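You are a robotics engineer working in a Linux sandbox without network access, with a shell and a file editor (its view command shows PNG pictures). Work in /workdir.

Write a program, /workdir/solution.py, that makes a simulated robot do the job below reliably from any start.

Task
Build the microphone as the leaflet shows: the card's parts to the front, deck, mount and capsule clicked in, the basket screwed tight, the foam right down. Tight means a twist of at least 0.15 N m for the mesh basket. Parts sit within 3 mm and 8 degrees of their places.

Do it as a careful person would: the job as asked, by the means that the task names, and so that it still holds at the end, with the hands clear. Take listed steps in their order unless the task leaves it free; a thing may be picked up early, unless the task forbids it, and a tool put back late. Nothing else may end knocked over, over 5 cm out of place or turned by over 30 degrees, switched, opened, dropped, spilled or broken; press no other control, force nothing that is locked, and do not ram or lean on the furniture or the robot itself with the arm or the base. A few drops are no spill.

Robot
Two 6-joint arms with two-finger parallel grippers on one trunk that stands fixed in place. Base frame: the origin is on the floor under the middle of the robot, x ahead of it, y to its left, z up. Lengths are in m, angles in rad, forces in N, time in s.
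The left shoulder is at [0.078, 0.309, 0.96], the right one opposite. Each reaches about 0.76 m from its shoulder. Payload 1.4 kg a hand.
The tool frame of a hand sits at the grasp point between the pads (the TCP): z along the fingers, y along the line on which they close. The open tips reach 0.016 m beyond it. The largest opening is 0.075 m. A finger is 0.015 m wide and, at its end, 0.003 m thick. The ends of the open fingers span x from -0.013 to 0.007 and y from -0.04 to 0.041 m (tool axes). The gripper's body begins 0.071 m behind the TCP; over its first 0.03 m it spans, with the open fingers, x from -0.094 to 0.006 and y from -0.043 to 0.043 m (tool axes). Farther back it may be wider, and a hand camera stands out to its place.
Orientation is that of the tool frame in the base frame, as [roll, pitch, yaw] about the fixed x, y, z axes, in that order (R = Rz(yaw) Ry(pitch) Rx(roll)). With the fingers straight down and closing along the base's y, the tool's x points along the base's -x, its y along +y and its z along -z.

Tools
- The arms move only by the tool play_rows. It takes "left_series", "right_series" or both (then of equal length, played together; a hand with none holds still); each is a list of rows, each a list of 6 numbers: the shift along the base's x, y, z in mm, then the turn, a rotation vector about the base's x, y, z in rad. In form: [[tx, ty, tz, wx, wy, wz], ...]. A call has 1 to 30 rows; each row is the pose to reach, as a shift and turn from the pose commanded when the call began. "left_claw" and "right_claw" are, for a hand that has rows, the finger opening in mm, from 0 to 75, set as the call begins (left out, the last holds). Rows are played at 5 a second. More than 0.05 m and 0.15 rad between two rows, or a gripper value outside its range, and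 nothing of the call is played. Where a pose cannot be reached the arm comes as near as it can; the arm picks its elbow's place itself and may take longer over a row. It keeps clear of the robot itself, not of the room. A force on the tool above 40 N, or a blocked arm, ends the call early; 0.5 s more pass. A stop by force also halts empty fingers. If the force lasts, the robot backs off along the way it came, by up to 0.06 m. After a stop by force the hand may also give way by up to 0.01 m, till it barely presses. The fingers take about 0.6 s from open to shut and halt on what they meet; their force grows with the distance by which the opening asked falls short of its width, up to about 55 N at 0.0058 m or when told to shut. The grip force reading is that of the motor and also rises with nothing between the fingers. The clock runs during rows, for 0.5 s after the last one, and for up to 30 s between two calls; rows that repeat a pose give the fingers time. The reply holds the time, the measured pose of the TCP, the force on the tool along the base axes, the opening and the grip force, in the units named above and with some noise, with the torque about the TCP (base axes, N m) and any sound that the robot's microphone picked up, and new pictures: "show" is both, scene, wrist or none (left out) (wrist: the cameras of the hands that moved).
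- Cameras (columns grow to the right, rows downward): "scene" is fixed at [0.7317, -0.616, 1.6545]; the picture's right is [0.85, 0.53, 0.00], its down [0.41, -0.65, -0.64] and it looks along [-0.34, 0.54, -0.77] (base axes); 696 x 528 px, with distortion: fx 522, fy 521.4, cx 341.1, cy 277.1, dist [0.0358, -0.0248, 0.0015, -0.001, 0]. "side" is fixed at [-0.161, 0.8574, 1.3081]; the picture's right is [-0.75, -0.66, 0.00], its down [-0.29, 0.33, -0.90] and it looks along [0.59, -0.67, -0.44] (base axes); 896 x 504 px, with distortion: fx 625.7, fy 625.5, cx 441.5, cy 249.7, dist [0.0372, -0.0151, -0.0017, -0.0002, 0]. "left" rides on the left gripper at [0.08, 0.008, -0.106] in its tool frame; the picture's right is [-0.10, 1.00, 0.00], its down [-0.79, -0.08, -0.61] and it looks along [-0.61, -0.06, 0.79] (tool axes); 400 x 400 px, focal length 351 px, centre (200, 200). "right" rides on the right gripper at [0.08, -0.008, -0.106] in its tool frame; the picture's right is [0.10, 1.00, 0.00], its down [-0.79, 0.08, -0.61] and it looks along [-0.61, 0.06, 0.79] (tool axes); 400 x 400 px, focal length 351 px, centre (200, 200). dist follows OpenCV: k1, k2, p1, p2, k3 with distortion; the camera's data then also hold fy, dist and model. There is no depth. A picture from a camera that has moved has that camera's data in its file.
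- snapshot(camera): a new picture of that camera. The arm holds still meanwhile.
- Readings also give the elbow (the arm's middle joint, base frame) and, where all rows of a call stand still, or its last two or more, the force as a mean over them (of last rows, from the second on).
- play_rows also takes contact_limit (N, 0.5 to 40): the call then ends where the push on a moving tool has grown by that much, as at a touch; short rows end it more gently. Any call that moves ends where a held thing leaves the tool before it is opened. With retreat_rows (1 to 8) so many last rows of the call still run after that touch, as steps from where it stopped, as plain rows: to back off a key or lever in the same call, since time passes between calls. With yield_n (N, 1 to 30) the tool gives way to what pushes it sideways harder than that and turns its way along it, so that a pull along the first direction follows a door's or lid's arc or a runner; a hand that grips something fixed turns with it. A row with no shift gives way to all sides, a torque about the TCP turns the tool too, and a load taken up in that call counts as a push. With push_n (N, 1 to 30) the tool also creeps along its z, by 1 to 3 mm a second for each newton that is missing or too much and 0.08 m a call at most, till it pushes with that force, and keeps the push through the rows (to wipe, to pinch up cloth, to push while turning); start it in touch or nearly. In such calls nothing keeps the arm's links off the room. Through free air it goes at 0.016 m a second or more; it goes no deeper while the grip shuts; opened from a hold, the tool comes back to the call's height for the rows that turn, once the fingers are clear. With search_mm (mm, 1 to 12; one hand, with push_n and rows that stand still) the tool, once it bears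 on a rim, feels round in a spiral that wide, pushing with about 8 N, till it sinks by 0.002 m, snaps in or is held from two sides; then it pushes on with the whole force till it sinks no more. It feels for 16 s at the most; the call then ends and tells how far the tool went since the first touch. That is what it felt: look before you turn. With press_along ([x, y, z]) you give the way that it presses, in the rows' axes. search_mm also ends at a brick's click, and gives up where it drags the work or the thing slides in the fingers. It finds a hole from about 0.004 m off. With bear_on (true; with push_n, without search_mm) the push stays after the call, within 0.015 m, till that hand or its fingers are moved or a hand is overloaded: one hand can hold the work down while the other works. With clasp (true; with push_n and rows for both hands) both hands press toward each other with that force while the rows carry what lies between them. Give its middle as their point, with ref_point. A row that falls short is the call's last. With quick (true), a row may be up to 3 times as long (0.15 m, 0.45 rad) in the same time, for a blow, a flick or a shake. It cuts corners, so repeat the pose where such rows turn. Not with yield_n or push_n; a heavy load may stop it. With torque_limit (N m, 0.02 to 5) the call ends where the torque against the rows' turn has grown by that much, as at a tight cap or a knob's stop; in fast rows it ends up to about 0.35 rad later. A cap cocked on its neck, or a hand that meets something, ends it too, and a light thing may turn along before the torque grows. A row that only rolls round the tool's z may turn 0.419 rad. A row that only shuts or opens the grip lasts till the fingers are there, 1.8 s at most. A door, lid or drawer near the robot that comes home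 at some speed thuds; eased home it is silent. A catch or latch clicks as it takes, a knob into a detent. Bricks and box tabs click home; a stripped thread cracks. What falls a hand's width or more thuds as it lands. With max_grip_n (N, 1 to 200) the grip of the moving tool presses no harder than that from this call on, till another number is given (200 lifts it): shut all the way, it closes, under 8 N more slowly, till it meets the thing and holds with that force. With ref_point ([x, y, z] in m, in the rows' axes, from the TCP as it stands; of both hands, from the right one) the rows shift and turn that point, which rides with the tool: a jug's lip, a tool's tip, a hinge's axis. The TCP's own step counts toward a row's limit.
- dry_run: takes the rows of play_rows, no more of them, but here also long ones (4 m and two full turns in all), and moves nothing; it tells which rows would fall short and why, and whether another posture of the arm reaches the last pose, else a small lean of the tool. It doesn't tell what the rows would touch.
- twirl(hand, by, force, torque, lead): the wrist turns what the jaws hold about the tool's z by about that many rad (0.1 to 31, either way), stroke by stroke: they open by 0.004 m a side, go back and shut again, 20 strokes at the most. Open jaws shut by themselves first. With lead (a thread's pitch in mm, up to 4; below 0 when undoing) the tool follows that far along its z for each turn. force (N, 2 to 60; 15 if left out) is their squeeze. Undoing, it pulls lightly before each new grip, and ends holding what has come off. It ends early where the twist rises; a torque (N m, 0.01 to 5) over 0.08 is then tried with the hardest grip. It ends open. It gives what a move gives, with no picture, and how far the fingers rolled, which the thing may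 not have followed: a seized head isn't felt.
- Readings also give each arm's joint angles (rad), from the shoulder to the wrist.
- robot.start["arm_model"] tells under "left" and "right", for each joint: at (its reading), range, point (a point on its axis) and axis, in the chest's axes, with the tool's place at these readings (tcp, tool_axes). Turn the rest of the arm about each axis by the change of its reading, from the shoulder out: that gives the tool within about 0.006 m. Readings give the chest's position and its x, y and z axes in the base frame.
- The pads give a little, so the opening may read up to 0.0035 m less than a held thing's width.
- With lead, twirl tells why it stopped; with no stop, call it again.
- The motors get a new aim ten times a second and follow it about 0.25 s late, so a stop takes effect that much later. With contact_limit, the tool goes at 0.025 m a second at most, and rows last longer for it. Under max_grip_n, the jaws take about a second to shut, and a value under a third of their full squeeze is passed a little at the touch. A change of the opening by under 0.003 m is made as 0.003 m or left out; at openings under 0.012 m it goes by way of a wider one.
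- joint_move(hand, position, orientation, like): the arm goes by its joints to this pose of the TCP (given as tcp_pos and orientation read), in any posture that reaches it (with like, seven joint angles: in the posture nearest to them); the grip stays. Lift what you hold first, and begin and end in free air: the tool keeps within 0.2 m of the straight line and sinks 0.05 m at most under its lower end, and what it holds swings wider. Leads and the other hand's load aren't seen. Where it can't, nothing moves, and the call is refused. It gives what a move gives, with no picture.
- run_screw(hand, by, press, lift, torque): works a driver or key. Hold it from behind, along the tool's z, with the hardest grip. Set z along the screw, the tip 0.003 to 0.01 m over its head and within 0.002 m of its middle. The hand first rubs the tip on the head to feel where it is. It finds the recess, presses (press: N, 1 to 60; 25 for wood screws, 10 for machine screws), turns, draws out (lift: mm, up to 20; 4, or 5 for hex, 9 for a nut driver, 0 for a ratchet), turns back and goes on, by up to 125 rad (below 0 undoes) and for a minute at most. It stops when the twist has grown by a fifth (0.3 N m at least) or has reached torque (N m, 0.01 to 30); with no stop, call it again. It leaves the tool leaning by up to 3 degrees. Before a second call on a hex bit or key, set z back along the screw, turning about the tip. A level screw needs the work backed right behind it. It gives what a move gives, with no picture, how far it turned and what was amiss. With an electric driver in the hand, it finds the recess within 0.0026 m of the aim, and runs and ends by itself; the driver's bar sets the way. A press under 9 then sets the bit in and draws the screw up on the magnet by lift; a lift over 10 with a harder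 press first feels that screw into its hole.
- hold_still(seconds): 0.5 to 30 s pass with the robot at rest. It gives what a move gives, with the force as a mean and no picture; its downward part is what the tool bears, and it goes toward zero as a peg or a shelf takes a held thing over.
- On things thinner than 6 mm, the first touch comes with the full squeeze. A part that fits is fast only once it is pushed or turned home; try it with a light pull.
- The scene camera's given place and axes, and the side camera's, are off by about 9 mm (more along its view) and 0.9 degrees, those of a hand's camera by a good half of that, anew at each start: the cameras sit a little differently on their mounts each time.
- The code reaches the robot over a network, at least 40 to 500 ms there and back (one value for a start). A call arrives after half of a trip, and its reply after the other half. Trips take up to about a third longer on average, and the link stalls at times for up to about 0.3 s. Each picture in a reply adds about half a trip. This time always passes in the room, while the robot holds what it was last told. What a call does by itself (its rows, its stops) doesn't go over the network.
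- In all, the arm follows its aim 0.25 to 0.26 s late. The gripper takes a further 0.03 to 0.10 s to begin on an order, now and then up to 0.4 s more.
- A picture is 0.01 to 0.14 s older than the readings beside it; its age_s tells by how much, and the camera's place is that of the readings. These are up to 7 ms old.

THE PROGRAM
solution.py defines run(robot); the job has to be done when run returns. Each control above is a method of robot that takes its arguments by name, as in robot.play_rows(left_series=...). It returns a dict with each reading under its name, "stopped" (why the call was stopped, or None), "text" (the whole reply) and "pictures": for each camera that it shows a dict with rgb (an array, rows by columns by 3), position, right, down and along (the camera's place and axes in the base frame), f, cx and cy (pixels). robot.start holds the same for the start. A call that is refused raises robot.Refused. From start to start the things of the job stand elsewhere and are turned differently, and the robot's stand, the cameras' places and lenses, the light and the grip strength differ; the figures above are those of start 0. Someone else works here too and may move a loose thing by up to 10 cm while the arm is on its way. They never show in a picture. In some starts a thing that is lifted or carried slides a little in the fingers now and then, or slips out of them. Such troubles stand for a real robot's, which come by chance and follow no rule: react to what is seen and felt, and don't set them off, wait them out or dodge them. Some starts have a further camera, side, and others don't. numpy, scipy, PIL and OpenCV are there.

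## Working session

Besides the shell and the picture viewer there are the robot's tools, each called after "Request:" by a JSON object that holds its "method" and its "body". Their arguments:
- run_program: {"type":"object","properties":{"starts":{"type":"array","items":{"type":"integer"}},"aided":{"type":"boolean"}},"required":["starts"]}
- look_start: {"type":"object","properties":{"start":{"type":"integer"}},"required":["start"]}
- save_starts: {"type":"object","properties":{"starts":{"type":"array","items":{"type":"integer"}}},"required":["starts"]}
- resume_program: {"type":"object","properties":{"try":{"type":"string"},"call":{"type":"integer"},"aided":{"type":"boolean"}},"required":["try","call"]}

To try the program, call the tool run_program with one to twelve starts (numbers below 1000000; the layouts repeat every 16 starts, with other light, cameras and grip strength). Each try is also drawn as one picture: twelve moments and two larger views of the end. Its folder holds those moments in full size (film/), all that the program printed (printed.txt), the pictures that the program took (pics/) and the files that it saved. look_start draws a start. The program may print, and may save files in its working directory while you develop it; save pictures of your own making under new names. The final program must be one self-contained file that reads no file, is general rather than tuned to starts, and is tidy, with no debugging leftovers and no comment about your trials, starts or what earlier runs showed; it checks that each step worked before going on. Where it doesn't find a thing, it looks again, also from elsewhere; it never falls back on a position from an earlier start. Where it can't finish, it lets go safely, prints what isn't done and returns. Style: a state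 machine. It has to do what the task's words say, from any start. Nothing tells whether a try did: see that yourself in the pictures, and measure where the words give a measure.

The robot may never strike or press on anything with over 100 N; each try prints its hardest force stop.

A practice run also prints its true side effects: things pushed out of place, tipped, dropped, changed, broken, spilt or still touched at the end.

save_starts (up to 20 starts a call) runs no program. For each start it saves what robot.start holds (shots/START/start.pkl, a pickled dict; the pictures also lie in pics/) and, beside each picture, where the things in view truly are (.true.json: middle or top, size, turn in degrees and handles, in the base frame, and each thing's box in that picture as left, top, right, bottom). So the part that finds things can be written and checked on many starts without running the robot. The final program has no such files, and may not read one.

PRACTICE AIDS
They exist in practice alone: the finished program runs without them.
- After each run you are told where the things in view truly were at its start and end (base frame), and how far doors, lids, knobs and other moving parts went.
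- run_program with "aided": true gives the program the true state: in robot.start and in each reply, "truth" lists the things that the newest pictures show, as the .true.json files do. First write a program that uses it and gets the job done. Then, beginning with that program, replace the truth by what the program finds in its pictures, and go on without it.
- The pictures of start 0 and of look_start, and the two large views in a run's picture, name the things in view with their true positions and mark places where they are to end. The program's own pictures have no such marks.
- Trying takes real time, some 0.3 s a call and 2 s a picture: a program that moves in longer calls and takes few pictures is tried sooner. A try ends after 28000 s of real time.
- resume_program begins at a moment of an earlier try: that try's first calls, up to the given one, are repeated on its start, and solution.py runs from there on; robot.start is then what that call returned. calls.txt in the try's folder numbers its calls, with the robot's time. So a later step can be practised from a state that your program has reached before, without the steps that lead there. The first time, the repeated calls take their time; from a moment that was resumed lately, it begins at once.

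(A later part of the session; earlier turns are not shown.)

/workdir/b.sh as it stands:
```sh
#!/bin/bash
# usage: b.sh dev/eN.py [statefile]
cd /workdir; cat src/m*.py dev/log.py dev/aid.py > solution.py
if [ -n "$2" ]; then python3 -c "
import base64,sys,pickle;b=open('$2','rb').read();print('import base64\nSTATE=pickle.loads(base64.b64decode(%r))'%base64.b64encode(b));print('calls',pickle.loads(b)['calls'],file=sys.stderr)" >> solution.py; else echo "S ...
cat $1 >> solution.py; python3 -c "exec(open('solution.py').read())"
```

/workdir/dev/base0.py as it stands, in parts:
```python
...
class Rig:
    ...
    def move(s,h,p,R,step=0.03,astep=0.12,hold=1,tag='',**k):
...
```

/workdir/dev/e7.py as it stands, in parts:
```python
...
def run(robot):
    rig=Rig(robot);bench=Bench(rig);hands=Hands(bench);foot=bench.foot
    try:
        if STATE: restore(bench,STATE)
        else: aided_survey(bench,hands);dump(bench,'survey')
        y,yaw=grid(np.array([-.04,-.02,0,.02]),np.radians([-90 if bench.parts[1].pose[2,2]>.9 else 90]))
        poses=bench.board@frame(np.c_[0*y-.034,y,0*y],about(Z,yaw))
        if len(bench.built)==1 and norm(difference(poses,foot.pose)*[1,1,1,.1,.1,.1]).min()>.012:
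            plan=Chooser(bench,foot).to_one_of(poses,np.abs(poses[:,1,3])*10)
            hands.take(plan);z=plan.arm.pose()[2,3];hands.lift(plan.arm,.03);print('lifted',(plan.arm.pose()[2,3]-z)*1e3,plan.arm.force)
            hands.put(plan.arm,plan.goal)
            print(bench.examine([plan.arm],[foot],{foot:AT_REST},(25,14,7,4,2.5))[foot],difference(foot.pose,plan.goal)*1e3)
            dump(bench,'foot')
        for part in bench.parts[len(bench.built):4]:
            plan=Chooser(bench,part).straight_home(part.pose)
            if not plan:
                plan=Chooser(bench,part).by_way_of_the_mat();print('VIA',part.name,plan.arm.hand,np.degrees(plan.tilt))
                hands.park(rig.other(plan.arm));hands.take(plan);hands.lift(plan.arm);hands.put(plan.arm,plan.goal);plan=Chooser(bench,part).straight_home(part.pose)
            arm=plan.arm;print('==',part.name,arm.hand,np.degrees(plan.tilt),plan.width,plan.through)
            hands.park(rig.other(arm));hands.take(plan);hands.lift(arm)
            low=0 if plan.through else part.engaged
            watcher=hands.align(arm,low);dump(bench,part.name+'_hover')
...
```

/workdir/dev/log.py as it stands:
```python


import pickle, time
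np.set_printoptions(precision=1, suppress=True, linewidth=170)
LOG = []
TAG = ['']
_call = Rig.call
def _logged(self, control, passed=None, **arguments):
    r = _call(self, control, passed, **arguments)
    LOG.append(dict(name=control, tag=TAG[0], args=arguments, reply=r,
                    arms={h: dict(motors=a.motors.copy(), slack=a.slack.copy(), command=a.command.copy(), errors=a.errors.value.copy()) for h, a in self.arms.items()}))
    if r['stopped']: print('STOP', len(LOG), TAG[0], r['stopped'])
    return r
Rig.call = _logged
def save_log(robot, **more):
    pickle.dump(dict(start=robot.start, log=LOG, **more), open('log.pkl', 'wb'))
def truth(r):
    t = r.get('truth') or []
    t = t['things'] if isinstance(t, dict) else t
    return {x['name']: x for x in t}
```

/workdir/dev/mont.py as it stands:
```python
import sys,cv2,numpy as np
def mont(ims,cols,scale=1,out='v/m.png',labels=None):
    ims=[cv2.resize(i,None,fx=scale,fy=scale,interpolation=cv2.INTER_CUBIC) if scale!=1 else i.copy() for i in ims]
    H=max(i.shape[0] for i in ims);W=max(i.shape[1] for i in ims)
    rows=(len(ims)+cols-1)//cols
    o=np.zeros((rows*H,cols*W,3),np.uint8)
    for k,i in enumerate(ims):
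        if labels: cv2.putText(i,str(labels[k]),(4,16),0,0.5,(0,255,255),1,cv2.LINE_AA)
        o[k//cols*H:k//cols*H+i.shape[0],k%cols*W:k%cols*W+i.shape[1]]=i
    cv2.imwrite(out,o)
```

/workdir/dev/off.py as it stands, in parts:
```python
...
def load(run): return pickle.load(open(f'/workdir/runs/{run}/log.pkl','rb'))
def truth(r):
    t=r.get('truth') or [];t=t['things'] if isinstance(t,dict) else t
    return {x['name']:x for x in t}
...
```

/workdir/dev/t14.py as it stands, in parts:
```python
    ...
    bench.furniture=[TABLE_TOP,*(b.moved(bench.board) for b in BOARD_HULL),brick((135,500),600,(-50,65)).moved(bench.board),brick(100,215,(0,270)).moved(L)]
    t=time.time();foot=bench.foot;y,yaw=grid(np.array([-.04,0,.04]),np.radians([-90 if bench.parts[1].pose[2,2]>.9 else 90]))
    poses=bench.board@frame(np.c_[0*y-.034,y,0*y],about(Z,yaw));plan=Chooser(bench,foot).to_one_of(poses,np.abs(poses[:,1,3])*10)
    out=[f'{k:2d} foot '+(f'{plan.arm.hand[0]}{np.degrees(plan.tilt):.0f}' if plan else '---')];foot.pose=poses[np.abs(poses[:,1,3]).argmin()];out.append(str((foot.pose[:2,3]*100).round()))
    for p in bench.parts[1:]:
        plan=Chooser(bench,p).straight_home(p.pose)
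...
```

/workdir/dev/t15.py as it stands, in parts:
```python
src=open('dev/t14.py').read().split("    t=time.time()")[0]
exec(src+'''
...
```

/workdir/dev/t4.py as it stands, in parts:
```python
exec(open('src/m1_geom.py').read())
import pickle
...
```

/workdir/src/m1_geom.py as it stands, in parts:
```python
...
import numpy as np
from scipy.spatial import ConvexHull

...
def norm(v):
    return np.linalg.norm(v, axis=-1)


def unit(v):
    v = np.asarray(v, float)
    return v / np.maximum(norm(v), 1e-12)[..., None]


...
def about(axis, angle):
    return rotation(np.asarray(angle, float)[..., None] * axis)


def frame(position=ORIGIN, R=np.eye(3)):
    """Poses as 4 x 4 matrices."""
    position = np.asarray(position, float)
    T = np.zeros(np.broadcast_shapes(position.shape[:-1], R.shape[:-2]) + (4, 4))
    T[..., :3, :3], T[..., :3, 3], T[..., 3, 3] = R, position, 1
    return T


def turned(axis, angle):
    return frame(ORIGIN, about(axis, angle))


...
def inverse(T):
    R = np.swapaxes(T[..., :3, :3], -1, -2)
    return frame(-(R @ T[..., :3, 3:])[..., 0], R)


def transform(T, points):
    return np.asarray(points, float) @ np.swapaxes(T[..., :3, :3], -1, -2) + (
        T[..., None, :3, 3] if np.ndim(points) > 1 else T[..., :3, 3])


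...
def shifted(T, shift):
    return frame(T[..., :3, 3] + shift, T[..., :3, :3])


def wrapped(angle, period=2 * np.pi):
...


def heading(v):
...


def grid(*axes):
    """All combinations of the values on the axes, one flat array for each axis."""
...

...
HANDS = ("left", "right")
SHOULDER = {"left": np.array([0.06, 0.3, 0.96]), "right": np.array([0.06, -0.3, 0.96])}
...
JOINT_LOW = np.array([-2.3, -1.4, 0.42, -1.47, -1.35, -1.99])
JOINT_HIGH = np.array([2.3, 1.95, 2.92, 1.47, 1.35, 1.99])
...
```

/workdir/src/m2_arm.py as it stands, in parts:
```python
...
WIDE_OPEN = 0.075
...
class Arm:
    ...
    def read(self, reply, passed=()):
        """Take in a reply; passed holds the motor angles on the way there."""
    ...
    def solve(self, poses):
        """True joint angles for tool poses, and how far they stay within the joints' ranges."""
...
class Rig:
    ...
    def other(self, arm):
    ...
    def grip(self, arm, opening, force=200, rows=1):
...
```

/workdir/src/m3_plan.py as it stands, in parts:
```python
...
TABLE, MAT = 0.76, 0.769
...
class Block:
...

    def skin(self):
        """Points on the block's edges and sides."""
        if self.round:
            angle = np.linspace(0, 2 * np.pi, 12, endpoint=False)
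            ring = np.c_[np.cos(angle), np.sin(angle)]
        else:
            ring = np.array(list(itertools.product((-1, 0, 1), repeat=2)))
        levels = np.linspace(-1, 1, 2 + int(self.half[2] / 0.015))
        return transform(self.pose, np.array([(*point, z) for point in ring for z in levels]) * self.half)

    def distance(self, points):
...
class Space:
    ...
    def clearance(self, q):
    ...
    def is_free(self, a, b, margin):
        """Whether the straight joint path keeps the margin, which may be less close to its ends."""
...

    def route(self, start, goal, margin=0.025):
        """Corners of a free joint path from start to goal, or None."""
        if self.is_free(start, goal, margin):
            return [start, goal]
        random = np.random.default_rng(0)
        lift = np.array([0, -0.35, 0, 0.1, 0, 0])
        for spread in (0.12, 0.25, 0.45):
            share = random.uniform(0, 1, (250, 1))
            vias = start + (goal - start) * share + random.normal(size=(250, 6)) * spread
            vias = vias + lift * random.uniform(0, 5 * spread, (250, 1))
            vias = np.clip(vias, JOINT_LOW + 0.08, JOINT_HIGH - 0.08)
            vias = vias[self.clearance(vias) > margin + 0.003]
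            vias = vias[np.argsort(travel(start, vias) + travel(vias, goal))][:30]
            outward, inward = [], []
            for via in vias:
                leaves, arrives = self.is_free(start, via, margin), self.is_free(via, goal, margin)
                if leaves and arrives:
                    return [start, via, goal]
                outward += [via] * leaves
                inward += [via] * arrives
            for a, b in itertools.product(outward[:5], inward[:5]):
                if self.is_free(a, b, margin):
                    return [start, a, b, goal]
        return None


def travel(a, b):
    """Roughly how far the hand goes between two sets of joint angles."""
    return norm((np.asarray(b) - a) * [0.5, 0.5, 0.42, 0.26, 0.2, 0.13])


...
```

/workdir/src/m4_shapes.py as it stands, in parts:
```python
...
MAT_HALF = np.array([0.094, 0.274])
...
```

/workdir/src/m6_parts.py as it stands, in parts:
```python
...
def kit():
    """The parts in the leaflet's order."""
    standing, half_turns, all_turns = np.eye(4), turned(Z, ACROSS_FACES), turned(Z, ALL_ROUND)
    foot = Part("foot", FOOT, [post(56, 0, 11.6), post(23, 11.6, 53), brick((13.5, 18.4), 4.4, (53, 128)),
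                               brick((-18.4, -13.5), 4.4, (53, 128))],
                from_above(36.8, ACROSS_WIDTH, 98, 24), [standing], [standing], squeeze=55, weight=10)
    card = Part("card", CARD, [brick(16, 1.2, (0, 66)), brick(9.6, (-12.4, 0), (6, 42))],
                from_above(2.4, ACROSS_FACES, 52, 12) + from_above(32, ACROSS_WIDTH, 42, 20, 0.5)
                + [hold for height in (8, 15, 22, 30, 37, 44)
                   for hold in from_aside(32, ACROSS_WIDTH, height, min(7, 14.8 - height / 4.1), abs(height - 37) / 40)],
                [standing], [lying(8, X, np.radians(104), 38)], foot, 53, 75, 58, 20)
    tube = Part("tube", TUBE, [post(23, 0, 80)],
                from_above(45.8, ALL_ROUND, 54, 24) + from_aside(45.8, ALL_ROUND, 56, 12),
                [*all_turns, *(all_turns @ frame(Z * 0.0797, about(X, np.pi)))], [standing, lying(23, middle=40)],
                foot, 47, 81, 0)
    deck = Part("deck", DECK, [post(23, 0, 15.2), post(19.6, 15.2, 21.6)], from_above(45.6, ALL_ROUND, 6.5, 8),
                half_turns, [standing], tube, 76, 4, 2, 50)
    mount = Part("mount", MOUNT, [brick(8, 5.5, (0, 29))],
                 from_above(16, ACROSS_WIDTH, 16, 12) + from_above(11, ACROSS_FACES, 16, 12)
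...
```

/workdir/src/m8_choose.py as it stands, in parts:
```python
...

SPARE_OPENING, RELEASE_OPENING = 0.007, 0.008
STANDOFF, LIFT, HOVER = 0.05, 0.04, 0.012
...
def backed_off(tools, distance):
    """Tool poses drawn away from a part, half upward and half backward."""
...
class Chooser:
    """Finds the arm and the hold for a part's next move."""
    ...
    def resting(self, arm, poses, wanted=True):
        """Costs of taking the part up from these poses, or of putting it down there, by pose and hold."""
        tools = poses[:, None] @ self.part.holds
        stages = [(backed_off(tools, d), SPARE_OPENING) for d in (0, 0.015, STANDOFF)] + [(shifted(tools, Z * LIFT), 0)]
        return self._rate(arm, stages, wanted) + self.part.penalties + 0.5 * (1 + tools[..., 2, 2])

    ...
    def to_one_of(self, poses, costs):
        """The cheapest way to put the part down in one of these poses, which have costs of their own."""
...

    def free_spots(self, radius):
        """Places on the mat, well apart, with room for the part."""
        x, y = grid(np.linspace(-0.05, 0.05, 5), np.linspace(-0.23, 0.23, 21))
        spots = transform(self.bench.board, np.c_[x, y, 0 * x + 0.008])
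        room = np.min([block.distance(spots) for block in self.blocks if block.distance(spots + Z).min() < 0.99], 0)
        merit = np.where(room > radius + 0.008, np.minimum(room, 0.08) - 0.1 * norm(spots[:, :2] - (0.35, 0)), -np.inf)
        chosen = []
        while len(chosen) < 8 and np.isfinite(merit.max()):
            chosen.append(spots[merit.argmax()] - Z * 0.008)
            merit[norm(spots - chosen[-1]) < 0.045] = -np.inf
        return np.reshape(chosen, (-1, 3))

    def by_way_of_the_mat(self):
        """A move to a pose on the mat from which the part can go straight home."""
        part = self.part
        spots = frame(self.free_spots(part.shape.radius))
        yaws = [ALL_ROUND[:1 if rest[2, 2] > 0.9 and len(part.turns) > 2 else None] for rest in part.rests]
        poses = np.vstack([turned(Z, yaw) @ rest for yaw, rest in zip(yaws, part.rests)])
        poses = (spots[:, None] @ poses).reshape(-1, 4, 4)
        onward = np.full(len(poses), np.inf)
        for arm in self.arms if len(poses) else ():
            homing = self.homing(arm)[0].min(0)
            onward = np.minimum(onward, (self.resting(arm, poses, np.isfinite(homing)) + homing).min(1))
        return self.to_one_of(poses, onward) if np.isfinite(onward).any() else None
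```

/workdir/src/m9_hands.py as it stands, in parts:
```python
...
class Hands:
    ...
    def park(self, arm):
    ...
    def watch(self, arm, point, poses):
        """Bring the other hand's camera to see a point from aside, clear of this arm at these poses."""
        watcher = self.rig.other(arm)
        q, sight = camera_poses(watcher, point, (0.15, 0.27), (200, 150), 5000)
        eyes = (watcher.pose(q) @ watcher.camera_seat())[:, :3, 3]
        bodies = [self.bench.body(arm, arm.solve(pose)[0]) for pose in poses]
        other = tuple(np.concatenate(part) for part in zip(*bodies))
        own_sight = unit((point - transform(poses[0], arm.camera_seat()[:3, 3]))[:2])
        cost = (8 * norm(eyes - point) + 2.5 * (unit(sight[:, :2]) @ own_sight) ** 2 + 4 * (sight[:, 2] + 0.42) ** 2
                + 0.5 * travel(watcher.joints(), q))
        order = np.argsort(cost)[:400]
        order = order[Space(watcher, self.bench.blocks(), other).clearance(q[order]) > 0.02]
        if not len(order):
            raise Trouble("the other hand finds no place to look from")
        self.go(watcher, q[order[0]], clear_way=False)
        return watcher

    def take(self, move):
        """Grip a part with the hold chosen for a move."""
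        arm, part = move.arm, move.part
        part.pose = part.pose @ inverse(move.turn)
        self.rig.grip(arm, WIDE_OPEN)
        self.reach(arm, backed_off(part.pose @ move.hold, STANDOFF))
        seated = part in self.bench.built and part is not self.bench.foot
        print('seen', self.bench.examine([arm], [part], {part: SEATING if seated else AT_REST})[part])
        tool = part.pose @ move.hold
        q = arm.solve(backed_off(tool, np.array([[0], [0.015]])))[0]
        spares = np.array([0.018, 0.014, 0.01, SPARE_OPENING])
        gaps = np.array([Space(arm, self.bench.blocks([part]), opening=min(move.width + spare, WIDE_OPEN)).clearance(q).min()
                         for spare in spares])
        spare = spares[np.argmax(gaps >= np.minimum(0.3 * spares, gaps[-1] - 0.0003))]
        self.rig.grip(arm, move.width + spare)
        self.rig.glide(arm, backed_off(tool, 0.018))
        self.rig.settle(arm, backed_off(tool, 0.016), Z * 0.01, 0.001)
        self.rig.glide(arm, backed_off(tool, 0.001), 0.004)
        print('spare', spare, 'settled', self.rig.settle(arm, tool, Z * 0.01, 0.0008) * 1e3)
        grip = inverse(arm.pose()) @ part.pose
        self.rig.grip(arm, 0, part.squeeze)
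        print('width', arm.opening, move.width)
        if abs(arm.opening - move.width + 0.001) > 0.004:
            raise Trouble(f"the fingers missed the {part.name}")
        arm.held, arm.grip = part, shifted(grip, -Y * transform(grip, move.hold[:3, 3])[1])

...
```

```bash
cd /workdir
python3 - <<'E'
s=open('src/m3_plan.py').read()
old=s[s.index('    def route(self'):s.index('def travel')]
new='''    def exits(self, q):
        """Joint angles with the hand raised or drawn back from where it is at q."""
        pose = self.arm.pose(q)
        ways = np.array([Z, -pose[:3, 2], unit(Z - pose[:3, 2]), unit(Z - X)])
        exits, room = self.arm.solve(shifted(pose, np.vstack([ways * distance for distance in (0.03, 0.07, 0.12)])))
        return exits[room > 0.02]

    def route(self, start, goal, margin=0.025):
        """Corners of a free joint path from start to goal, or None."""
        if self.is_free(start, goal, margin):
            return [start, goal]
        random = np.random.default_rng(0)
        spread = random.uniform(0.08, 0.45, (400, 1))
        vias = start + (goal - start) * random.uniform(0, 1, (400, 1)) + random.normal(size=(400, 6)) * spread
        vias += np.array([0, -0.35, 0, 0.1, 0, 0]) * random.uniform(0, 5, (400, 1)) * spread
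        vias = np.clip(vias, JOINT_LOW + 0.08, JOINT_HIGH - 0.08)
        vias = vias[self.clearance(vias) > margin + 0.003]
        vias = vias[np.argsort(travel(start, vias) + travel(vias, goal))]
        nodes = np.vstack([start, goal, self.exits(start), self.exits(goal), vias[:15], vias[15::12]])
        lengths = travel(nodes[:, None], nodes[None]) + 0.04
        tried = set()
        while len(tried) < 400:
            before = dijkstra(lengths, indices=0, return_predecessors=True)[1]
            if before[1] < 0:
                break
            path = [1]
            while path[-1]:
                path.append(before[path[-1]])
            for a, b in zip(path[1:], path):
                if (a, b) not in tried and not self.is_free(nodes[a], nodes[b], margin):
                    lengths[a, b] = lengths[b, a] = np.inf
                tried.add((a, b))
                if np.isinf(lengths[a, b]):
                    break
            else:
                return list(nodes[path[::-1]])
        return self.route(start, goal, margin / 2) if margin > 0.015 else None


'''
s=s.replace(old,new);open('src/m3_plan.py','w').write(s)
s=open('src/m1_geom.py').read()
s=s.replace("from scipy.spatial import","from scipy.sparse.csgraph import dijkstra\nfrom scipy.spatial import");open('src/m1_geom.py','w').write(s)
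s=open('src/m8_choose.py').read()
s=s.replace("SPARE_OPENING, RELEASE_OPENING = 0.007, 0.008","LOOKING_OPENING, SPARE_OPENING, RELEASE_OPENING = 0.018, 0.007, 0.008")
s=s.replace('''        stages = [(backed_off(tools, d), SPARE_OPENING) for d in (0, 0.015, STANDOFF)] + [(shifted(tools, Z * LIFT), 0)]
''','''        stages = [(tools, SPARE_OPENING), (backed_off(tools, 0.012), SPARE_OPENING),
                  (backed_off(tools, 0.028), SPARE_OPENING), (backed_off(tools, STANDOFF), LOOKING_OPENING),
                  (shifted(tools, Z * LIFT), 0)]
''')
old=s[s.index('    def free_spots'):s.index('    def by_way_of')]
new='''    def room_at(self, poses):
        """How far the part would stay from the things round it, in each of these poses on the mat."""
        points = transform(poses, self.part.skin)
        raised = np.maximum(points, [-1, -1, MAT + 0.004])
        return np.min([block.distance(raised).min(-1) for block in self.blocks if block.top() > MAT + 0.003], 0)

    def spots(self, poses):
        """The poses, each moved to a few places on the mat that are well apart and have room for it."""
        x, y = grid(np.linspace(-0.06, 0.06, 5), np.linspace(-0.24, 0.24, 25))
        places = frame(transform(self.bench.board, np.c_[x, y, 0 * x]))
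        chosen = []
        for pose in poses:
            options = places @ pose
            corners = transform(inverse(self.bench.board) @ options, self.part.skin)
            merit = np.minimum(self.room_at(options), 0.04) - 0.05 * norm(places[:, :2, 3] - (0.35, 0))
            merit[(self.room_at(options) < 0.012) | (np.abs(corners[..., :2]) > MAT_HALF).any((1, 2))] = -np.inf
            for _ in range(8):
                if np.isfinite(merit.max()):
                    chosen.append(options[merit.argmax()])
                    merit[norm(options[:, :3, 3] - chosen[-1][:3, 3]) < 0.05] = -np.inf
        return np.reshape(chosen, (-1, 4, 4))

'''
s=s.replace(old,new)
s=s.replace('''        spots = frame(self.free_spots(part.shape.radius))
''','').replace('''        poses = np.vstack([turned(Z, yaw) @ rest for yaw, rest in zip(yaws, part.rests)])
        poses = (spots[:, None] @ poses).reshape(-1, 4, 4)
''','''        poses = self.spots(np.vstack([turned(Z, yaw) @ rest for yaw, rest in zip(yaws, part.rests)]))
''')
s+='''
    def foot_move(self, yaw):
        """A move of the foot toward a yaw on the board and the place that both arms reach best; None if it is there."""
        foot, board = self.part, self.bench.board

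        def drawback(poses):
            far = norm(poses[..., None, :2, 3] - np.array([SHOULDER[hand][:2] for hand in HANDS]))
            askew = np.abs(wrapped(heading((inverse(board) @ poses)[..., :2, 0]) - yaw))
            return 25 * far.max(-1) + 10 * far.min(-1) + 4 * askew + 25 * np.maximum(0.03 - self.room_at(poses), 0)

        x, y = grid(np.linspace(-0.035, 0.035, 6), np.linspace(-0.08, 0.08, 11))
        places = board @ frame(np.c_[x, y, 0 * x], about(Z, yaw))
        places = places[self.room_at(places) > 0.009]
        if not len(places):
            return None
        places = places[np.argsort(drawback(places))[:12]]
        poses = (places[:, None] @ turned(Z, np.radians(np.arange(-120, 121, 15)))).reshape(-1, 4, 4)
        gains = drawback(foot.pose) - drawback(poses)
        return self.to_one_of(poses, np.where(gains > 0.8, -gains, np.inf))
'''
open('src/m8_choose.py','w').write(s)
s=open('src/m3_plan.py').read()
s=s.replace('''    def skin(self):''','''    def top(self):
        return self.pose[2, 3] + np.abs(self.pose[2, :3]) @ self.half

    def skin(self):''').replace("angle = np.linspace(0, 2 * np.pi, 12, endpoint=False)","angle = np.linspace(0, 2 * np.pi, 6 + int(self.half[0] / 0.003), endpoint=False)")
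open('src/m3_plan.py','w').write(s)
s=open('src/m9_hands.py').read()
s=s.replace("self.rig.grip(arm, WIDE_OPEN)\n        self.reach","self.rig.grip(arm, move.width + LOOKING_OPENING)\n        self.reach").replace("np.array([0.018, 0.014","np.array([LOOKING_OPENING, 0.014");open('src/m9_hands.py','w').write(s)
s=open('dev/t14.py').read()
old=s[s.index("    t=time.time()"):s.index("    for p in bench.parts[1:]")]
s=s.replace(old,'''    t=time.time();foot=bench.foot;out=[f'{k:2d} foot']
    for _ in range(3):
        plan=Chooser(bench,foot).foot_move(np.pi/2*(-1 if bench.parts[1].pose[2,2]>.9 else 1))
        if not plan: break
        out.append(f'{plan.arm.hand[0]}{np.degrees(plan.tilt):.0f}');foot.pose=plan.goal
    out.append(str(np.r_[foot.pose[:2,3]*100,heading(foot.pose[:2,0])*57.3].round().astype(int)))
''');open('dev/t14.py','w').write(s)
s=open('dev/e7.py').read()
old=s[s.index("        y,yaw=grid"):s.index("            hands.take(plan);z=")]
s=s.replace(old,'''        while len(bench.built)==1 and (plan:=Chooser(bench,foot).foot_move(np.pi/2*(-1 if bench.parts[1].pose[2,2]>.9 else 1))):
            hands.park(rig.other(plan.arm))
''');open('dev/e7.py','w').write(s)
E
sed -i 's/weight=10/weight=12/' src/m6_parts.py
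./b.sh dev/e7.py; python3 dev/t14.py 0 1 2 3 4 5 6 7 > /tmp/a & python3 dev/t14.py 8 9 10 11 12 13 14 15 >/tmp/b; wait; cat /tmp/a /tmp/b
```

```text
 0 foot l50 [ 49 -12  92] [r80] card_ r60*(5.3) tube l50*(4.7) deck r40*(4.8) mount r30(1.5) capsule r30(1.1) [r110] basket_ r80*(4.9) foam r30(1.3) 6
 1 foot l50 [49  0 88] [l110] card_ l80*(5.4) tube l30(1.2) deck l30(1.5) mount l30(1.4) capsule r30(1.5) basket_ --- foam r40*(4.4) 5
 2 foot r40 l30 [ 41   0 -90] card l30*(4.2) tube_ --- deck l20(1.3) mount l20(1.4) [r80] capsule_ r50*(5.0) basket r30(1.2) foam r30(1.3) 6
 3 foot l40 [ 37  -2 -89] card l30*(4.1) tube r20(1.0) deck l20(1.3) mount_ l60*(5.5) [r100] capsule_ r60*(5.1) basket r30(1.1) foam r30(1.3) 3
 4 foot l50 [ 37 -15 -90] card r20*(4.3) tube r30(1.1) deck r20(1.3) mount r20(1.1) capsule_ r70*(5.3) basket r20(1.1) foam r20(1.2) 3
 5 foot r50 l30 [45  4 90] card_ l80*(5.2) tube_ l50*(5.2) deck l20(1.3) mount l20(1.3) capsule_ r70*(5.2) [r110] basket_ r80*(4.8) foam r40*(4.4) 5
 6 foot l30 [ 42   1 -89] card l30*(4.3) tube l30(1.1) deck l20(1.3) mount l20(1.4) capsule_ --- basket r30(1.2) foam r30(1.3) 3
 7 foot r50 [49 -5 92] card_ l60*(5.1) tube r30(1.2) deck l40*(4.7) [l110] mount_ l90*(5.4) capsule r30(1.2) basket_ --- foam r30(1.4) 5
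 8 foot r0 r30 [ 43 -12  90] [r100] card_ r60*(5.3) tube r20(1.2) deck r30(1.5) mount r20(1.2) capsule_ --- basket r30(1.2) foam r30(1.2) 4
 9 foot l40 [44 -7 91] [l80] card_ r80*(5.8) tube l30(1.4) deck l30(1.5) mount_ l60*(5.3) capsule r20(1.1) basket_ r80*(5.0) foam r30(1.2) 3
10 foot r30 [48 -8 89] [r80] card_ r60*(5.4) tube l40*(4.5) deck l30(1.6) [l50] mount r30(1.5) capsule r30(1.1) basket r30(1.3) foam r30(1.3) 5
11 foot l40 [47  0 90] [l110] card_ l80*(5.4) tube l30(1.1) deck l20(1.5) mount l30(1.5) capsule r30(1.3) basket r30(1.4) foam r30(1.4) 3
12 foot r30 [ 47 -12  90] [r80] card_ r60*(5.3) tube r40*(4.7) deck l40*(4.8) mount_ l90*(5.6) capsule r20(1.1) basket_ r90*(5.2) foam r30(1.2) 2
13 foot l40 [38  1 90] [l90] card_ l60*(5.4) tube_ --- deck l20(1.3) mount l20(1.3) capsule l30(1.2) [r110] basket_ r80*(4.9) foam l30(1.2) 8
14 foot r30 [37 -8 89] card_ l30*(4.8) tube r20(1.0) deck l20(1.4) mount r20(1.3) capsule r20(1.1) basket_ r90*(5.3) foam r20(1.3) 2
15 foot l40 [ 43   3 -91] card l30*(4.3) tube l40*(4.5) deck l20(1.3) mount_ l80*(5.4) capsule_ --- basket_ r80*(5.0) foam r30(1.4) 2
```

Request:
{"method": "run_program", "body": {"starts": [6], "aided": true}}

```text
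start 6: the program crashed; ended at 248 s after 101 calls; force stops 0; side effects: mic tube is still touched; picture: runs/013_start6/film.png
truly, at the start (base frame, m): microphone foot middle [0.423, 0.021, 0.833], turned -115.0 degrees; circuit card middle [0.401, 0.167, 0.802], turned -89.0 degrees; body tube middle [0.505, 0.145, 0.809], turned -155.0 degrees; foam hood middle [0.433, -0.189, 0.801], turned -144.0 degrees; capsule deck middle [0.491, 0.258, 0.78], turned -89.0 degrees; capsule mount middle [0.406, 0.258, 0.783], turned -89.0 degrees; microphone capsule middle [0.419, -0.125, 0.774], turned 134.0 degrees; mesh basket middle [0.5, -0.096, 0.804], turned -89.0 degrees; microphone kit board middle [0.454, 0.038, 0.779], turned -89.0 degrees; cassette deck power switch middle [0.659, 0.21, 0.835], turned to 0.0 degrees (shut 0.0, open 50.0); cassette deck rewind button middle [0.645, 0.135, 0.826], slid to -0.0 (shut 0.0, open 0.002); cassette deck play button middle [0.645, 0.095, 0.826], slid to -0.0 (shut 0.0, open 0.002); cassette deck forward button middle [0.645, 0.055, 0.826], slid to -0.0 (shut 0.0, open 0.002); cable tester test button middle [0.642, 0.395, 0.807], slid to -0.0 (shut 0.0, open 0.002); disc writer verify button middle [0.63, -0.353, 0.802], slid to -0.0 (shut 0.0, open 0.002); drum sampler erase button middle [0.635, -0.525, 0.807], slid to -0.0 (shut 0.0, open 0.002)
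truly, at the end (base frame, m): microphone foot middle [0.415, 0.008, 0.833], turned -90.0 degrees; circuit card middle [0.409, 0.008, 0.856], turned -90.0 degrees; body tube middle [0.411, 0.008, 0.941], turned 152.0 degrees; foam hood middle [0.433, -0.189, 0.801], turned -144.0 degrees; capsule deck middle [0.491, 0.258, 0.78], turned -89.0 degrees; capsule mount middle [0.406, 0.258, 0.783], turned -89.0 degrees; microphone capsule middle [0.419, -0.125, 0.774], turned 134.0 degrees; mesh basket middle [0.5, -0.096, 0.804], turned -89.0 degrees; microphone kit board middle [0.454, 0.038, 0.779], turned -89.0 degrees; cassette deck stop button middle [0.645, 0.015, 0.826], slid to -0.0 (shut 0.0, open 0.002); cassette deck dub button middle [0.645, -0.025, 0.826], slid to -0.0 (shut 0.0, open 0.002); cassette deck forward button middle [0.645, 0.055, 0.826], slid to -0.0 (shut 0.0, open 0.002); cassette deck play button middle [0.645, 0.095, 0.826], slid to -0.0 (shut 0.0, open 0.002); cassette deck rewind button middle [0.645, 0.135, 0.826], slid to -0.0 (shut 0.0, open 0.002); cassette deck input knob middle [0.66, -0.095, 0.831], turned to 162.0 degrees (shut 0.0, open 270.0); cassette deck power switch middle [0.659, 0.21, 0.835], turned to 0.0 degrees (shut 0.0, open 50.0)
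truly, parts that move: cassette deck power switch turns from 0 (shut) to 50 (open) degrees: 0 at the start, 0 to 0 on the way, 0 at the end; cassette deck rewind button slides from 0 (shut) to 2 (open) mm: -0 at the start, -0 to -0 on the way, -0 at the end; cassette deck play button slides from 0 (shut) to 2 (open) mm: -0 at the start, -0 to -0 on the way, -0 at the end; cassette deck forward button slides from 0 (shut) to 2 (open) mm: -0 at the start, -0 to -0 on the way, -0 at the end; cable tester test button slides from 0 (shut) to 2 (open) mm: -0 at the start, -0 to -0 on the way, -0 at the end; disc writer verify button slides from 0 (shut) to 2 (open) mm: -0 at the start, -0 to -0 on the way, -0 at the end; drum sampler erase button slides from 0 (shut) to 2 (open) mm: -0 at the start, -0 to -0 on the way, -0 at the end; microphone drawer slides from 0 (shut) to 336 (open) mm: 0 at the start, 0 to 0 on the way, 0 at the end
CHECKPOINT survey 32
seen (np.float64(0.9164420485175202), 371)
spare 0.018 settled 0.5140547835048558
width 0.037 0.0368
lifted 17.145730438213768 [  3.1  -1.9 -13.6]
over [-3.5  1.6 23.3  3.   7.8 -2.1] [ -2.6   4.1 -14.7]
(np.float64(0.8421052631578947), 456) [ -3.6   2.2   0.   -1.    1.7 -16. ]
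CHECKPOINT foot 50
== card left 29.999999999999996 0.0024 False
seen (np.float64(0.6625766871165644), 163)
spare 0.018 settled 0.5091457182308016
width 0.0015 0.0024
  align [ 0.6  0.  92.9] [ 0.2 -0.9 -1.8] ['0.63', '0.85']
  align [-1.3  0.2 76.3] [-0.2  0.6  0.3] ['0.65', '0.85']
  align [-0.8  0.5 80.1] [ 0.2  0.3 -0.1] ['0.63', '0.85']
  align [-0.1  0.  79.9] [ 0.3  0.4 -0.2] ['0.65', '0.84']
CHECKPOINT card_hover 73
  down 75:74.3(-0.1,-0.1) 73:72.3(-0.3,-0.1) 71:71.3(0.1,0.5) 69:69.0(-0.1,0.3) 67:66.9(-0.2,0.2) 61:60.8(-0.3,0.2) 59:59.0(-0.2,0.3) 57:57.3(-0.1,0.5) 55:55.0(-0.3,0.2) 53:53.4(-0.2,0.4) 51:51.5(-0.2,0.4)
  push  relaxed [-0.2  0.4 51.5]
  seen [-0.8  0.4 50.6]
  TRUE card [-5.  0.] z [102. 168.] yaw 1.0 0
[]
  after [-0.9  0.9 -0.1 10.7  5.  -2.5] (np.float64(0.3526315789473684), 190)
  TRUE card [-6.  0.] z [ 54. 120.] yaw 0.0 0
CHECKPOINT card 90
== tube left 20.0 0.0458 True
seen (np.float64(0.8801498127340824), 267)
spare 0.018 settled 0.5268062789634422
width 0.0449 0.0458
Traceback (most recent call last):
  File "solution.py", line 1616, in run
    watcher=hands.align(arm,low);dump(bench,part.name+'_hover')
  File "solution.py", line 1462, in align
    watcher = self.watch(arm, transform(part.home(), Z * part.entry), [hover, lowest, backed_off(lowest, 0.04)])
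  File "solution.py", line 1389, in watch
    raise Trouble("the other hand finds no place to look from")
<run_path>.Trouble: the other hand finds no place to look from
```

```bash
cd /workdir && ls runs/013_start6/ex* | tr '\n' ' '; python3 - <<'E'
s=open('src/m9_hands.py').read()
s=s.replace("order = np.argsort(cost)[:400]","order = np.argsort(cost)");open('src/m9_hands.py','w').write(s)
s=open('src/m6_parts.py').read()
s=s.replace("foot, 53, 75, 58, 20","foot, 54, 74, 57, 20");open('src/m6_parts.py','w').write(s)
E
sed -i 's/bench.parts\[len(bench.built):4\]/bench.parts[len(bench.built):5]/' dev/e7.py; ./b.sh dev/e7.py runs/013_start6/card.state; cp runs/013_start6/ex0073.jpg v/a.jpg
```

```text
runs/013_start6/ex0035.jpg runs/013_start6/ex0050.jpg runs/013_start6/ex0053.jpg runs/013_start6/ex0065.jpg runs/013_start6/ex0069.jpg runs/013_start6/ex0071.jpg runs/013_start6/ex0073.jpg runs/013_start6/ex0086.jpg runs/013_start6/ex0090.jpg runs/013_start6/ex0094.jpg calls 90
```

View /workdir/v/a.jpg

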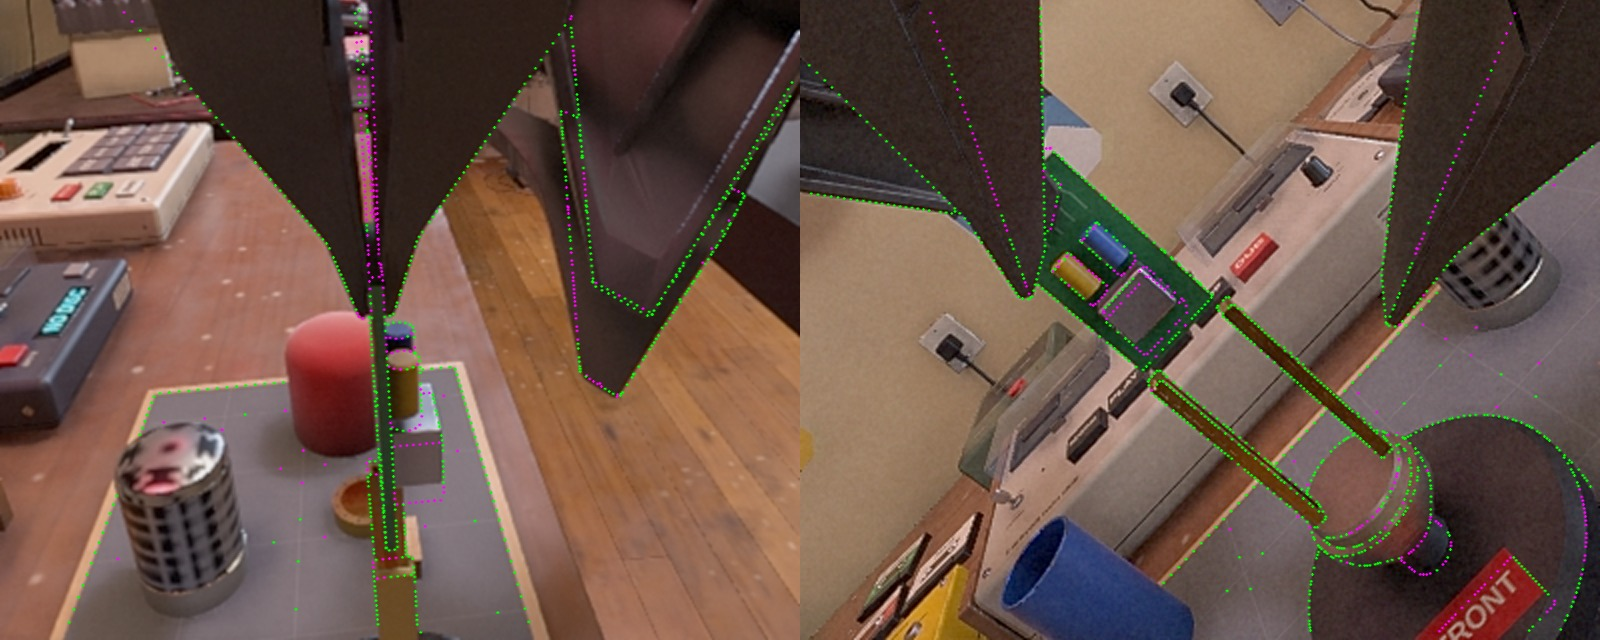

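Request:
{"method": "resume_program", "body": {"try": "013_start6", "call": 90, "aided": true}}

```text
start 6: the program ran to its end; ended at 500 s after 132 calls; force stops 0; side effects: mic mount is still touched; picture: runs/014_start6/film.png
truly, at the start (base frame, m): microphone foot middle [0.423, 0.021, 0.833], turned -115.0 degrees; circuit card middle [0.401, 0.167, 0.802], turned -89.0 degrees; body tube middle [0.505, 0.145, 0.809], turned -155.0 degrees; foam hood middle [0.433, -0.189, 0.801], turned -144.0 degrees; capsule deck middle [0.491, 0.258, 0.78], turned -89.0 degrees; capsule mount middle [0.406, 0.258, 0.783], turned -89.0 degrees; microphone capsule middle [0.419, -0.125, 0.774], turned 134.0 degrees; mesh basket middle [0.5, -0.096, 0.804], turned -89.0 degrees; microphone kit board middle [0.454, 0.038, 0.779], turned -89.0 degrees; cassette deck power switch middle [0.659, 0.21, 0.835], turned to 0.0 degrees (shut 0.0, open 50.0); cassette deck rewind button middle [0.645, 0.135, 0.826], slid to -0.0 (shut 0.0, open 0.002); cassette deck play button middle [0.645, 0.095, 0.826], slid to -0.0 (shut 0.0, open 0.002); cassette deck forward button middle [0.645, 0.055, 0.826], slid to -0.0 (shut 0.0, open 0.002); cable tester test button middle [0.642, 0.395, 0.807], slid to -0.0 (shut 0.0, open 0.002); disc writer verify button middle [0.63, -0.353, 0.802], slid to -0.0 (shut 0.0, open 0.002); drum sampler erase button middle [0.635, -0.525, 0.807], slid to -0.0 (shut 0.0, open 0.002)
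truly, at the end (base frame, m): microphone foot middle [0.415, 0.007, 0.833], turned -90.0 degrees; circuit card middle [0.409, 0.008, 0.856], turned -90.0 degrees; body tube middle [0.415, 0.007, 0.857], turned 150.0 degrees; foam hood middle [0.433, -0.189, 0.801], turned -144.0 degrees; capsule deck middle [0.415, 0.007, 0.902], turned -85.0 degrees; capsule mount middle [0.416, 0.021, 0.928], turned -133.0 degrees; microphone capsule middle [0.419, -0.125, 0.774], turned 134.0 degrees; mesh basket middle [0.5, -0.097, 0.804], turned -89.0 degrees; microphone kit board middle [0.454, 0.038, 0.779], turned -89.0 degrees; cassette deck dub button middle [0.645, -0.025, 0.826], slid to -0.0 (shut 0.0, open 0.002); cassette deck input knob middle [0.66, -0.095, 0.831], turned to 162.0 degrees (shut 0.0, open 270.0); cassette deck stop button middle [0.645, 0.015, 0.826], slid to -0.0 (shut 0.0, open 0.002); cassette deck forward button middle [0.645, 0.055, 0.826], slid to -0.0 (shut 0.0, open 0.002); cassette deck play button middle [0.645, 0.095, 0.826], slid to -0.0 (shut 0.0, open 0.002); cassette deck rewind button middle [0.645, 0.135, 0.826], slid to -0.0 (shut 0.0, open 0.002); disc writer write button middle [0.63, -0.237, 0.802], slid to -0.0 (shut 0.0, open 0.002)
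truly, parts that move: cassette deck power switch turns from 0 (shut) to 50 (open) degrees: 0 at the start, 0 to 0 on the way, 0 at the end; cassette deck rewind button slides from 0 (shut) to 2 (open) mm: -0 at the start, -0 to -0 on the way, -0 at the end; cassette deck play button slides from 0 (shut) to 2 (open) mm: -0 at the start, -0 to -0 on the way, -0 at the end; cassette deck forward button slides from 0 (shut) to 2 (open) mm: -0 at the start, -0 to -0 on the way, -0 at the end; cable tester test button slides from 0 (shut) to 2 (open) mm: -0 at the start, -0 to -0 on the way, -0 at the end; disc writer verify button slides from 0 (shut) to 2 (open) mm: -0 at the start, -0 to -0 on the way, -0 at the end; drum sampler erase button slides from 0 (shut) to 2 (open) mm: -0 at the start, -0 to -0 on the way, -0 at the end; microphone drawer slides from 0 (shut) to 336 (open) mm: 0 at the start, 0 to 0 on the way, 0 at the end
2']
  align [-1.1  1.3 84.5] [-0.2 -0.1  1.4] ['0.73', '0.82']
CHECKPOINT tube_hover 24
  down 81:79.5(-0.3,-1.4) 79:78.7(-0.2,-0.4) 77:73.8(-0.2,-0.2) 75:74.9(0.0,0.3) 73:71.9(-0.1,-0.3) 61:60.6(-0.4,0.4) 49:48.4(-0.7,-0.3) 37:36.6(-0.1,-0.8) 25:24.3(0.0,-0.6) 13:12.9(0.3,-0.4) 3:3.7(0.6,-0.0) 1:0.3(0.1,-0.6) -1:-0.6(0.4,-0.1) -3:-0.5(0.6,0.1) -5:-0.8(0.6,0.1) -7:-1.0(0.7,0.2)
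  push 4N:-1.0(0.5,-0.0)f3 8N:-1.2(0.3,-0.3)f8 relaxed [ 0.6  0.  -0.6]
  seen [ 0.7 -0.6  0.7]
  TRUE tube [0. 0.] z [ 48. 128.] yaw 240.0 0
[]
  after [ -0.4  -0.9   0.8  -2.3  -3.6 -40.1] (np.float64(0.8952991452991453), 468)
  TRUE tube [0. 0.] z [ 48. 128.] yaw 240.0 0
CHECKPOINT tube 48
== deck left 20.0 0.0456 True
seen (np.float64(0.7205882352941176), 272)
spare 0.018 settled 0.7684151824040588
width 0.0449 0.0456
  align [-1.8 -6.2 11.6] [-2.1  0.7 -0.8] ['0.63', '0.65', '0.89']
  align [0.6 0.4 7.3] [-0.3 -0.5 -0.3] ['0.55', '0.74', '0.94']
  align [-1.  -1.   7.9] [-0.8 -0.4 -0.6] ['0.58', '0.67', '0.90']
  align [-0.3 -0.2  8.1] [-0.5 -0.5 -1.5] ['0.56', '0.70', '0.90']
CHECKPOINT deck_hover 75
  down 4:3.7(1.7,1.6) 2:2.9(0.1,-0.0) 0:1.5(0.5,0.4) -2:1.3(1.0,0.9) -4:-2.0(0.2,-0.2) -6:-1.9(0.1,0.1) -8:-2.5(0.5,-0.0)
  push 4N:-2.6(0.0,-0.5)f4 8N:-3.0(0.1,-1.2)f8 12N:-3.5(-0.2,-1.6)f11 16N:-4.3(-0.2,-2.1)f14 20N:-5.7(-0.8,-3.0)f19 24N:-9.2(-2.3,-5.0)f22['heard: snap'] relaxed [ 0.2 -2.3 -4.2]
  seen [-0.3 -0.  -1.9]
  TRUE deck [0. 0.] z [122. 144.] yaw 5.0 0
[]
  after [-0.2  0.3 -1.9 -2.8 15.5 -8.8] (np.float64(0.8532338308457711), 402)
  TRUE deck [0. 0.] z [122. 144.] yaw 5.0 0
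CHECKPOINT deck 94
== mount left 20.0 0.016 True
seen (np.float64(0.9230769230769231), 78)
spare 0.018 settled 0.6308580991657737
width 0.0151 0.016
  align [ 2.2  1.  26.8] [ 0.3 -0.5  1.6] ['0.78', '0.90', '0.99', '0.90']
  align [-1.2  2.6 16. ] [-1.4 -0.1  0.8] ['0.68', '0.92', '1.00', '0.88']
  align [ 2.4 -1.3 15.8] [-1.1  0.2  1. ] ['0.60', '0.93', '0.99', '0.86']
  align [ 0.2 -0.1 16. ] [-0.9  1.   1. ] ['0.57', '0.94', '0.99', '0.87']
CHECKPOINT mount_hover 116
  down 13:12.9(-0.2,0.8) 11:10.9(-0.3,0.9) 9:11.0(1.0,1.0) 7:10.9(1.0,1.0) 5:10.5(1.0,1.1) 3:10.4(1.1,1.2)
  push 4N:10.4(1.0,1.2)f6 8N:9.7(0.2,1.0)f7 12N:9.3(-0.0,0.7)f13 16N:9.2(-0.1,0.6)f13 relaxed [-0.1  0.6  9.2]
  seen [-2.2  2.5 12.2]
  TRUE mount [3. 3.] z [144. 173.] yaw 1.0 1
[]
  after [  2.8   2.1  14.  -16.9 -12.4  19.3] (np.float64(0.546875), 64)
  TRUE mount [ 1. 14.] z [144. 173.] yaw -43.0 0
CHECKPOINT mount 132
```

```bash
cd /workdir
grep -n "STOP" runs/014_start6/printed.txt; python3 - <<'E'
exec(open('dev/off.py').read())
d=load('014_start6');s=pickle.load(open('runs/014_start6/mount_hover.state','rb'))
for i,l in enumerate(d['log'][104:126],105):
    r=l['reply'];a=l['arms']['left'];T=truth(r);t=T.get('capsule mount') if r.get('pictures') else None
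    nxt=d['log'][i]['arms']['left']['command']
    print(i,np.array(r['left_tcp_pos'])*1e3,(nxt-a['motors'])*1e3,a['slack']*1e3,a['errors'][:6]*1e3,t and (t['centre'],t['yaw']),r['stopped'] or '')
print(s['arms']['left']['lag']*1e3)
print([k for k in d['log'][86]['reply']][:6],[ (k,v) for l in d['log'] for k,v in l['reply'].items() if k=='heard'])
E
cp runs/014_start6/ex0116.jpg v/a.jpg
```

```text
105 [402.6 254.2 845.9] [0.6 2.4 3.5 0.6 0.7 0.6] [-0.9  1.6  0.7 -1.4 -0.5 -0.6] [ -5.6   1.   -4.4  56.9 -19.2  18.9] None 
106 [434.3  28.8 971.5] [ -7.4  34.  -34.8  32.4  14.1 -18.9] [ 2.7  1.6 -0.7  2.  -2.2  1.2] [ -5.6   1.   -4.4  56.9 -19.2  18.9] None 
107 [409.5  -4.1 963.7] [-0.   0.8  9.4 -0.3  0.9  1.6] [ 2.7 -0.8  0.7 -2.  -1.3  1.2] [ -5.6   1.   -4.4  56.9 -19.2  18.9] None 
108 [409.3  -3.8 963.3] [-0.   0.7  8.2 -0.6  1.1  0.9] [ 2.7 -0.9 -0.5 -2.  -1.1  0.4] [ -5.6   1.   -4.4  56.9 -19.2  18.9] None 
109 [409.3  -3.8 963.2] [-0.   0.6  8.2 -0.5  1.1  0.9] [ 2.7 -1.  -0.6 -1.9 -1.1  0.4] [ -5.6   1.   -4.4  56.9 -19.2  18.9] ([0.417, 0.006, 0.942], -84.0) 
110 [408.   -3.8 952.8] [ 1.9 -8.3  0.9  0.9 -3.1  0.1] [ 2.7 -1.6  0.2  2.  -2.2 -1.1] [ -6.1   1.1   0.1  48.4 -23.4  20.4] None 
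111 [410.5  -0.6 952.4] [-0.4  0.3 -1.7  1.2 -0.3  0.6] [-2.7 -1.3 -0.7  2.  -2.2 -0.5] [ -6.1   1.1   0.1  48.4 -23.4  20.4] None 
112 [410.6  -0.4 952.4] [-0.8  0.3 -1.8  1.1 -0.2  0.4] [-2.7 -1.3 -0.7  1.9 -2.1 -0.7] [ -6.1   1.1   0.1  48.4 -23.4  20.4] ([0.418, 0.009, 0.931], -86.0) 
113 [406.8  -4.2 952.4] [-0.1 -0.6  0.8 -0.  -0.8  2.5] [ 2.6 -1.6  0.1  1.6 -2.2  1.2] [ -4.    0.6   0.8  49.5 -22.   20.9] None 
114 [406.9  -4.1 952.4] [-0.3 -0.6  0.8 -0.  -0.7  2.4] [ 2.4 -1.6  0.1  1.6 -2.2  1.1] [ -4.    0.6   0.8  49.5 -22.   20.9] ([0.414, 0.005, 0.931], -87.0) 
115 [407.7  -2.2 952.4] [ 0.5 -0.4  0.9 -0.2 -5.2 -1.2] [ 2.7 -1.6  0.7  1.2 -2.2 -1.2] [ -7.2   1.4   2.8  46.8 -23.4  18.7] None 
116 [407.7  -2.2 952.4] [ 0.5 -0.4  0.9 -0.2 -5.2 -1.2] [ 2.7 -1.6  0.7  1.2 -2.2 -1.2] [ -7.2   1.4   2.8  46.8 -23.4  18.7] ([0.415, 0.007, 0.931], -88.0) 
117 [409.7   0.7 950.7] [-1.3  0.8 -0.7  2.9  0.  -2.9] [-2.7  1.6 -0.7  2.  -2.2 -1.2] [ -7.5   1.6   2.8  46.7 -23.5  18.7] None 
118 [410.1   0.6 948.9] [-2.   0.2  1.   1.9  0.4  1.1] [-2.7  1.4  0.3  2.  -1.7  1.2] [ -7.5   1.6   2.8  46.7 -23.5  18.7] None 
119 [409.   -0.5 949.1] [-3.5  1.5  7.6 -4.8  1.4  0.8] [-0.8  1.6  0.7 -2.  -0.3  1. ] [ -7.5   1.6   2.8  46.7 -23.5  18.7] None 
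120 [409.5  -0.1 949. ] [ -1.4   1.7  14.6 -11.5   0.4   1.3] [-2.1  1.6  0.7 -2.   0.1  1.2] [ -7.5   1.6   2.8  46.7 -23.5  18.7] None 
121 [409.4  -0.1 948.6] [  0.2   5.2  20.5 -17.4   0.6   1. ] [-1.8  1.6  0.7 -2.   0.8  1.2] [ -7.5   1.6   2.8  46.7 -23.5  18.7] None 
122 [409.8   0.3 948.5] [ -1.3  11.7  15.1 -12.8  -0.2   0.7] [-2.7  1.6  0.7 -2.   0.7  0.9] [ -7.5   1.6   2.8  46.7 -23.5  18.7] None 
123 [409.6   0.5 948.2] [-0.  21.5 13.6 13.9  5.   0.1] [-2.7  1.5  0.  -1.9  0.7  0.9] [ -7.5   1.6   2.8  46.7 -23.5  18.7] None 
124 [409.4   0.9 947. ] [-1.  42.2 25.6 29.   8.6  0.2] [-2.7  0.6 -0.7 -0.5 -0.8  0.9] [ -7.5   1.6   2.8  46.7 -23.5  18.7] None 
125 [409.    0.8 946.2] [ 0.2 63.9 41.5 41.1 13.6  0.5] [-2.5 -0.1 -0.7  0.  -2.2  1.2] [ -7.5   1.6   2.8  46.7 -23.5  18.7] None 
126 [408.6   0.4 945.9] [0. 0. 0. 0. 0. 0.] [-1.2 -0.5 -0.7  0.3 -2.1  0.9] [ -7.5   1.6   2.8  46.7 -23.5  18.7] None 
[[10.1 23.6 13.7 19.2 17.4 20.3]
 [ 9.5 41.2 17.  24.2 22.1 20.9]]
['stopped', 'text', 'clock', 'left_tcp_pos', 'left_orientation', 'left_contact_force'] [('heard', 'snap')]
```

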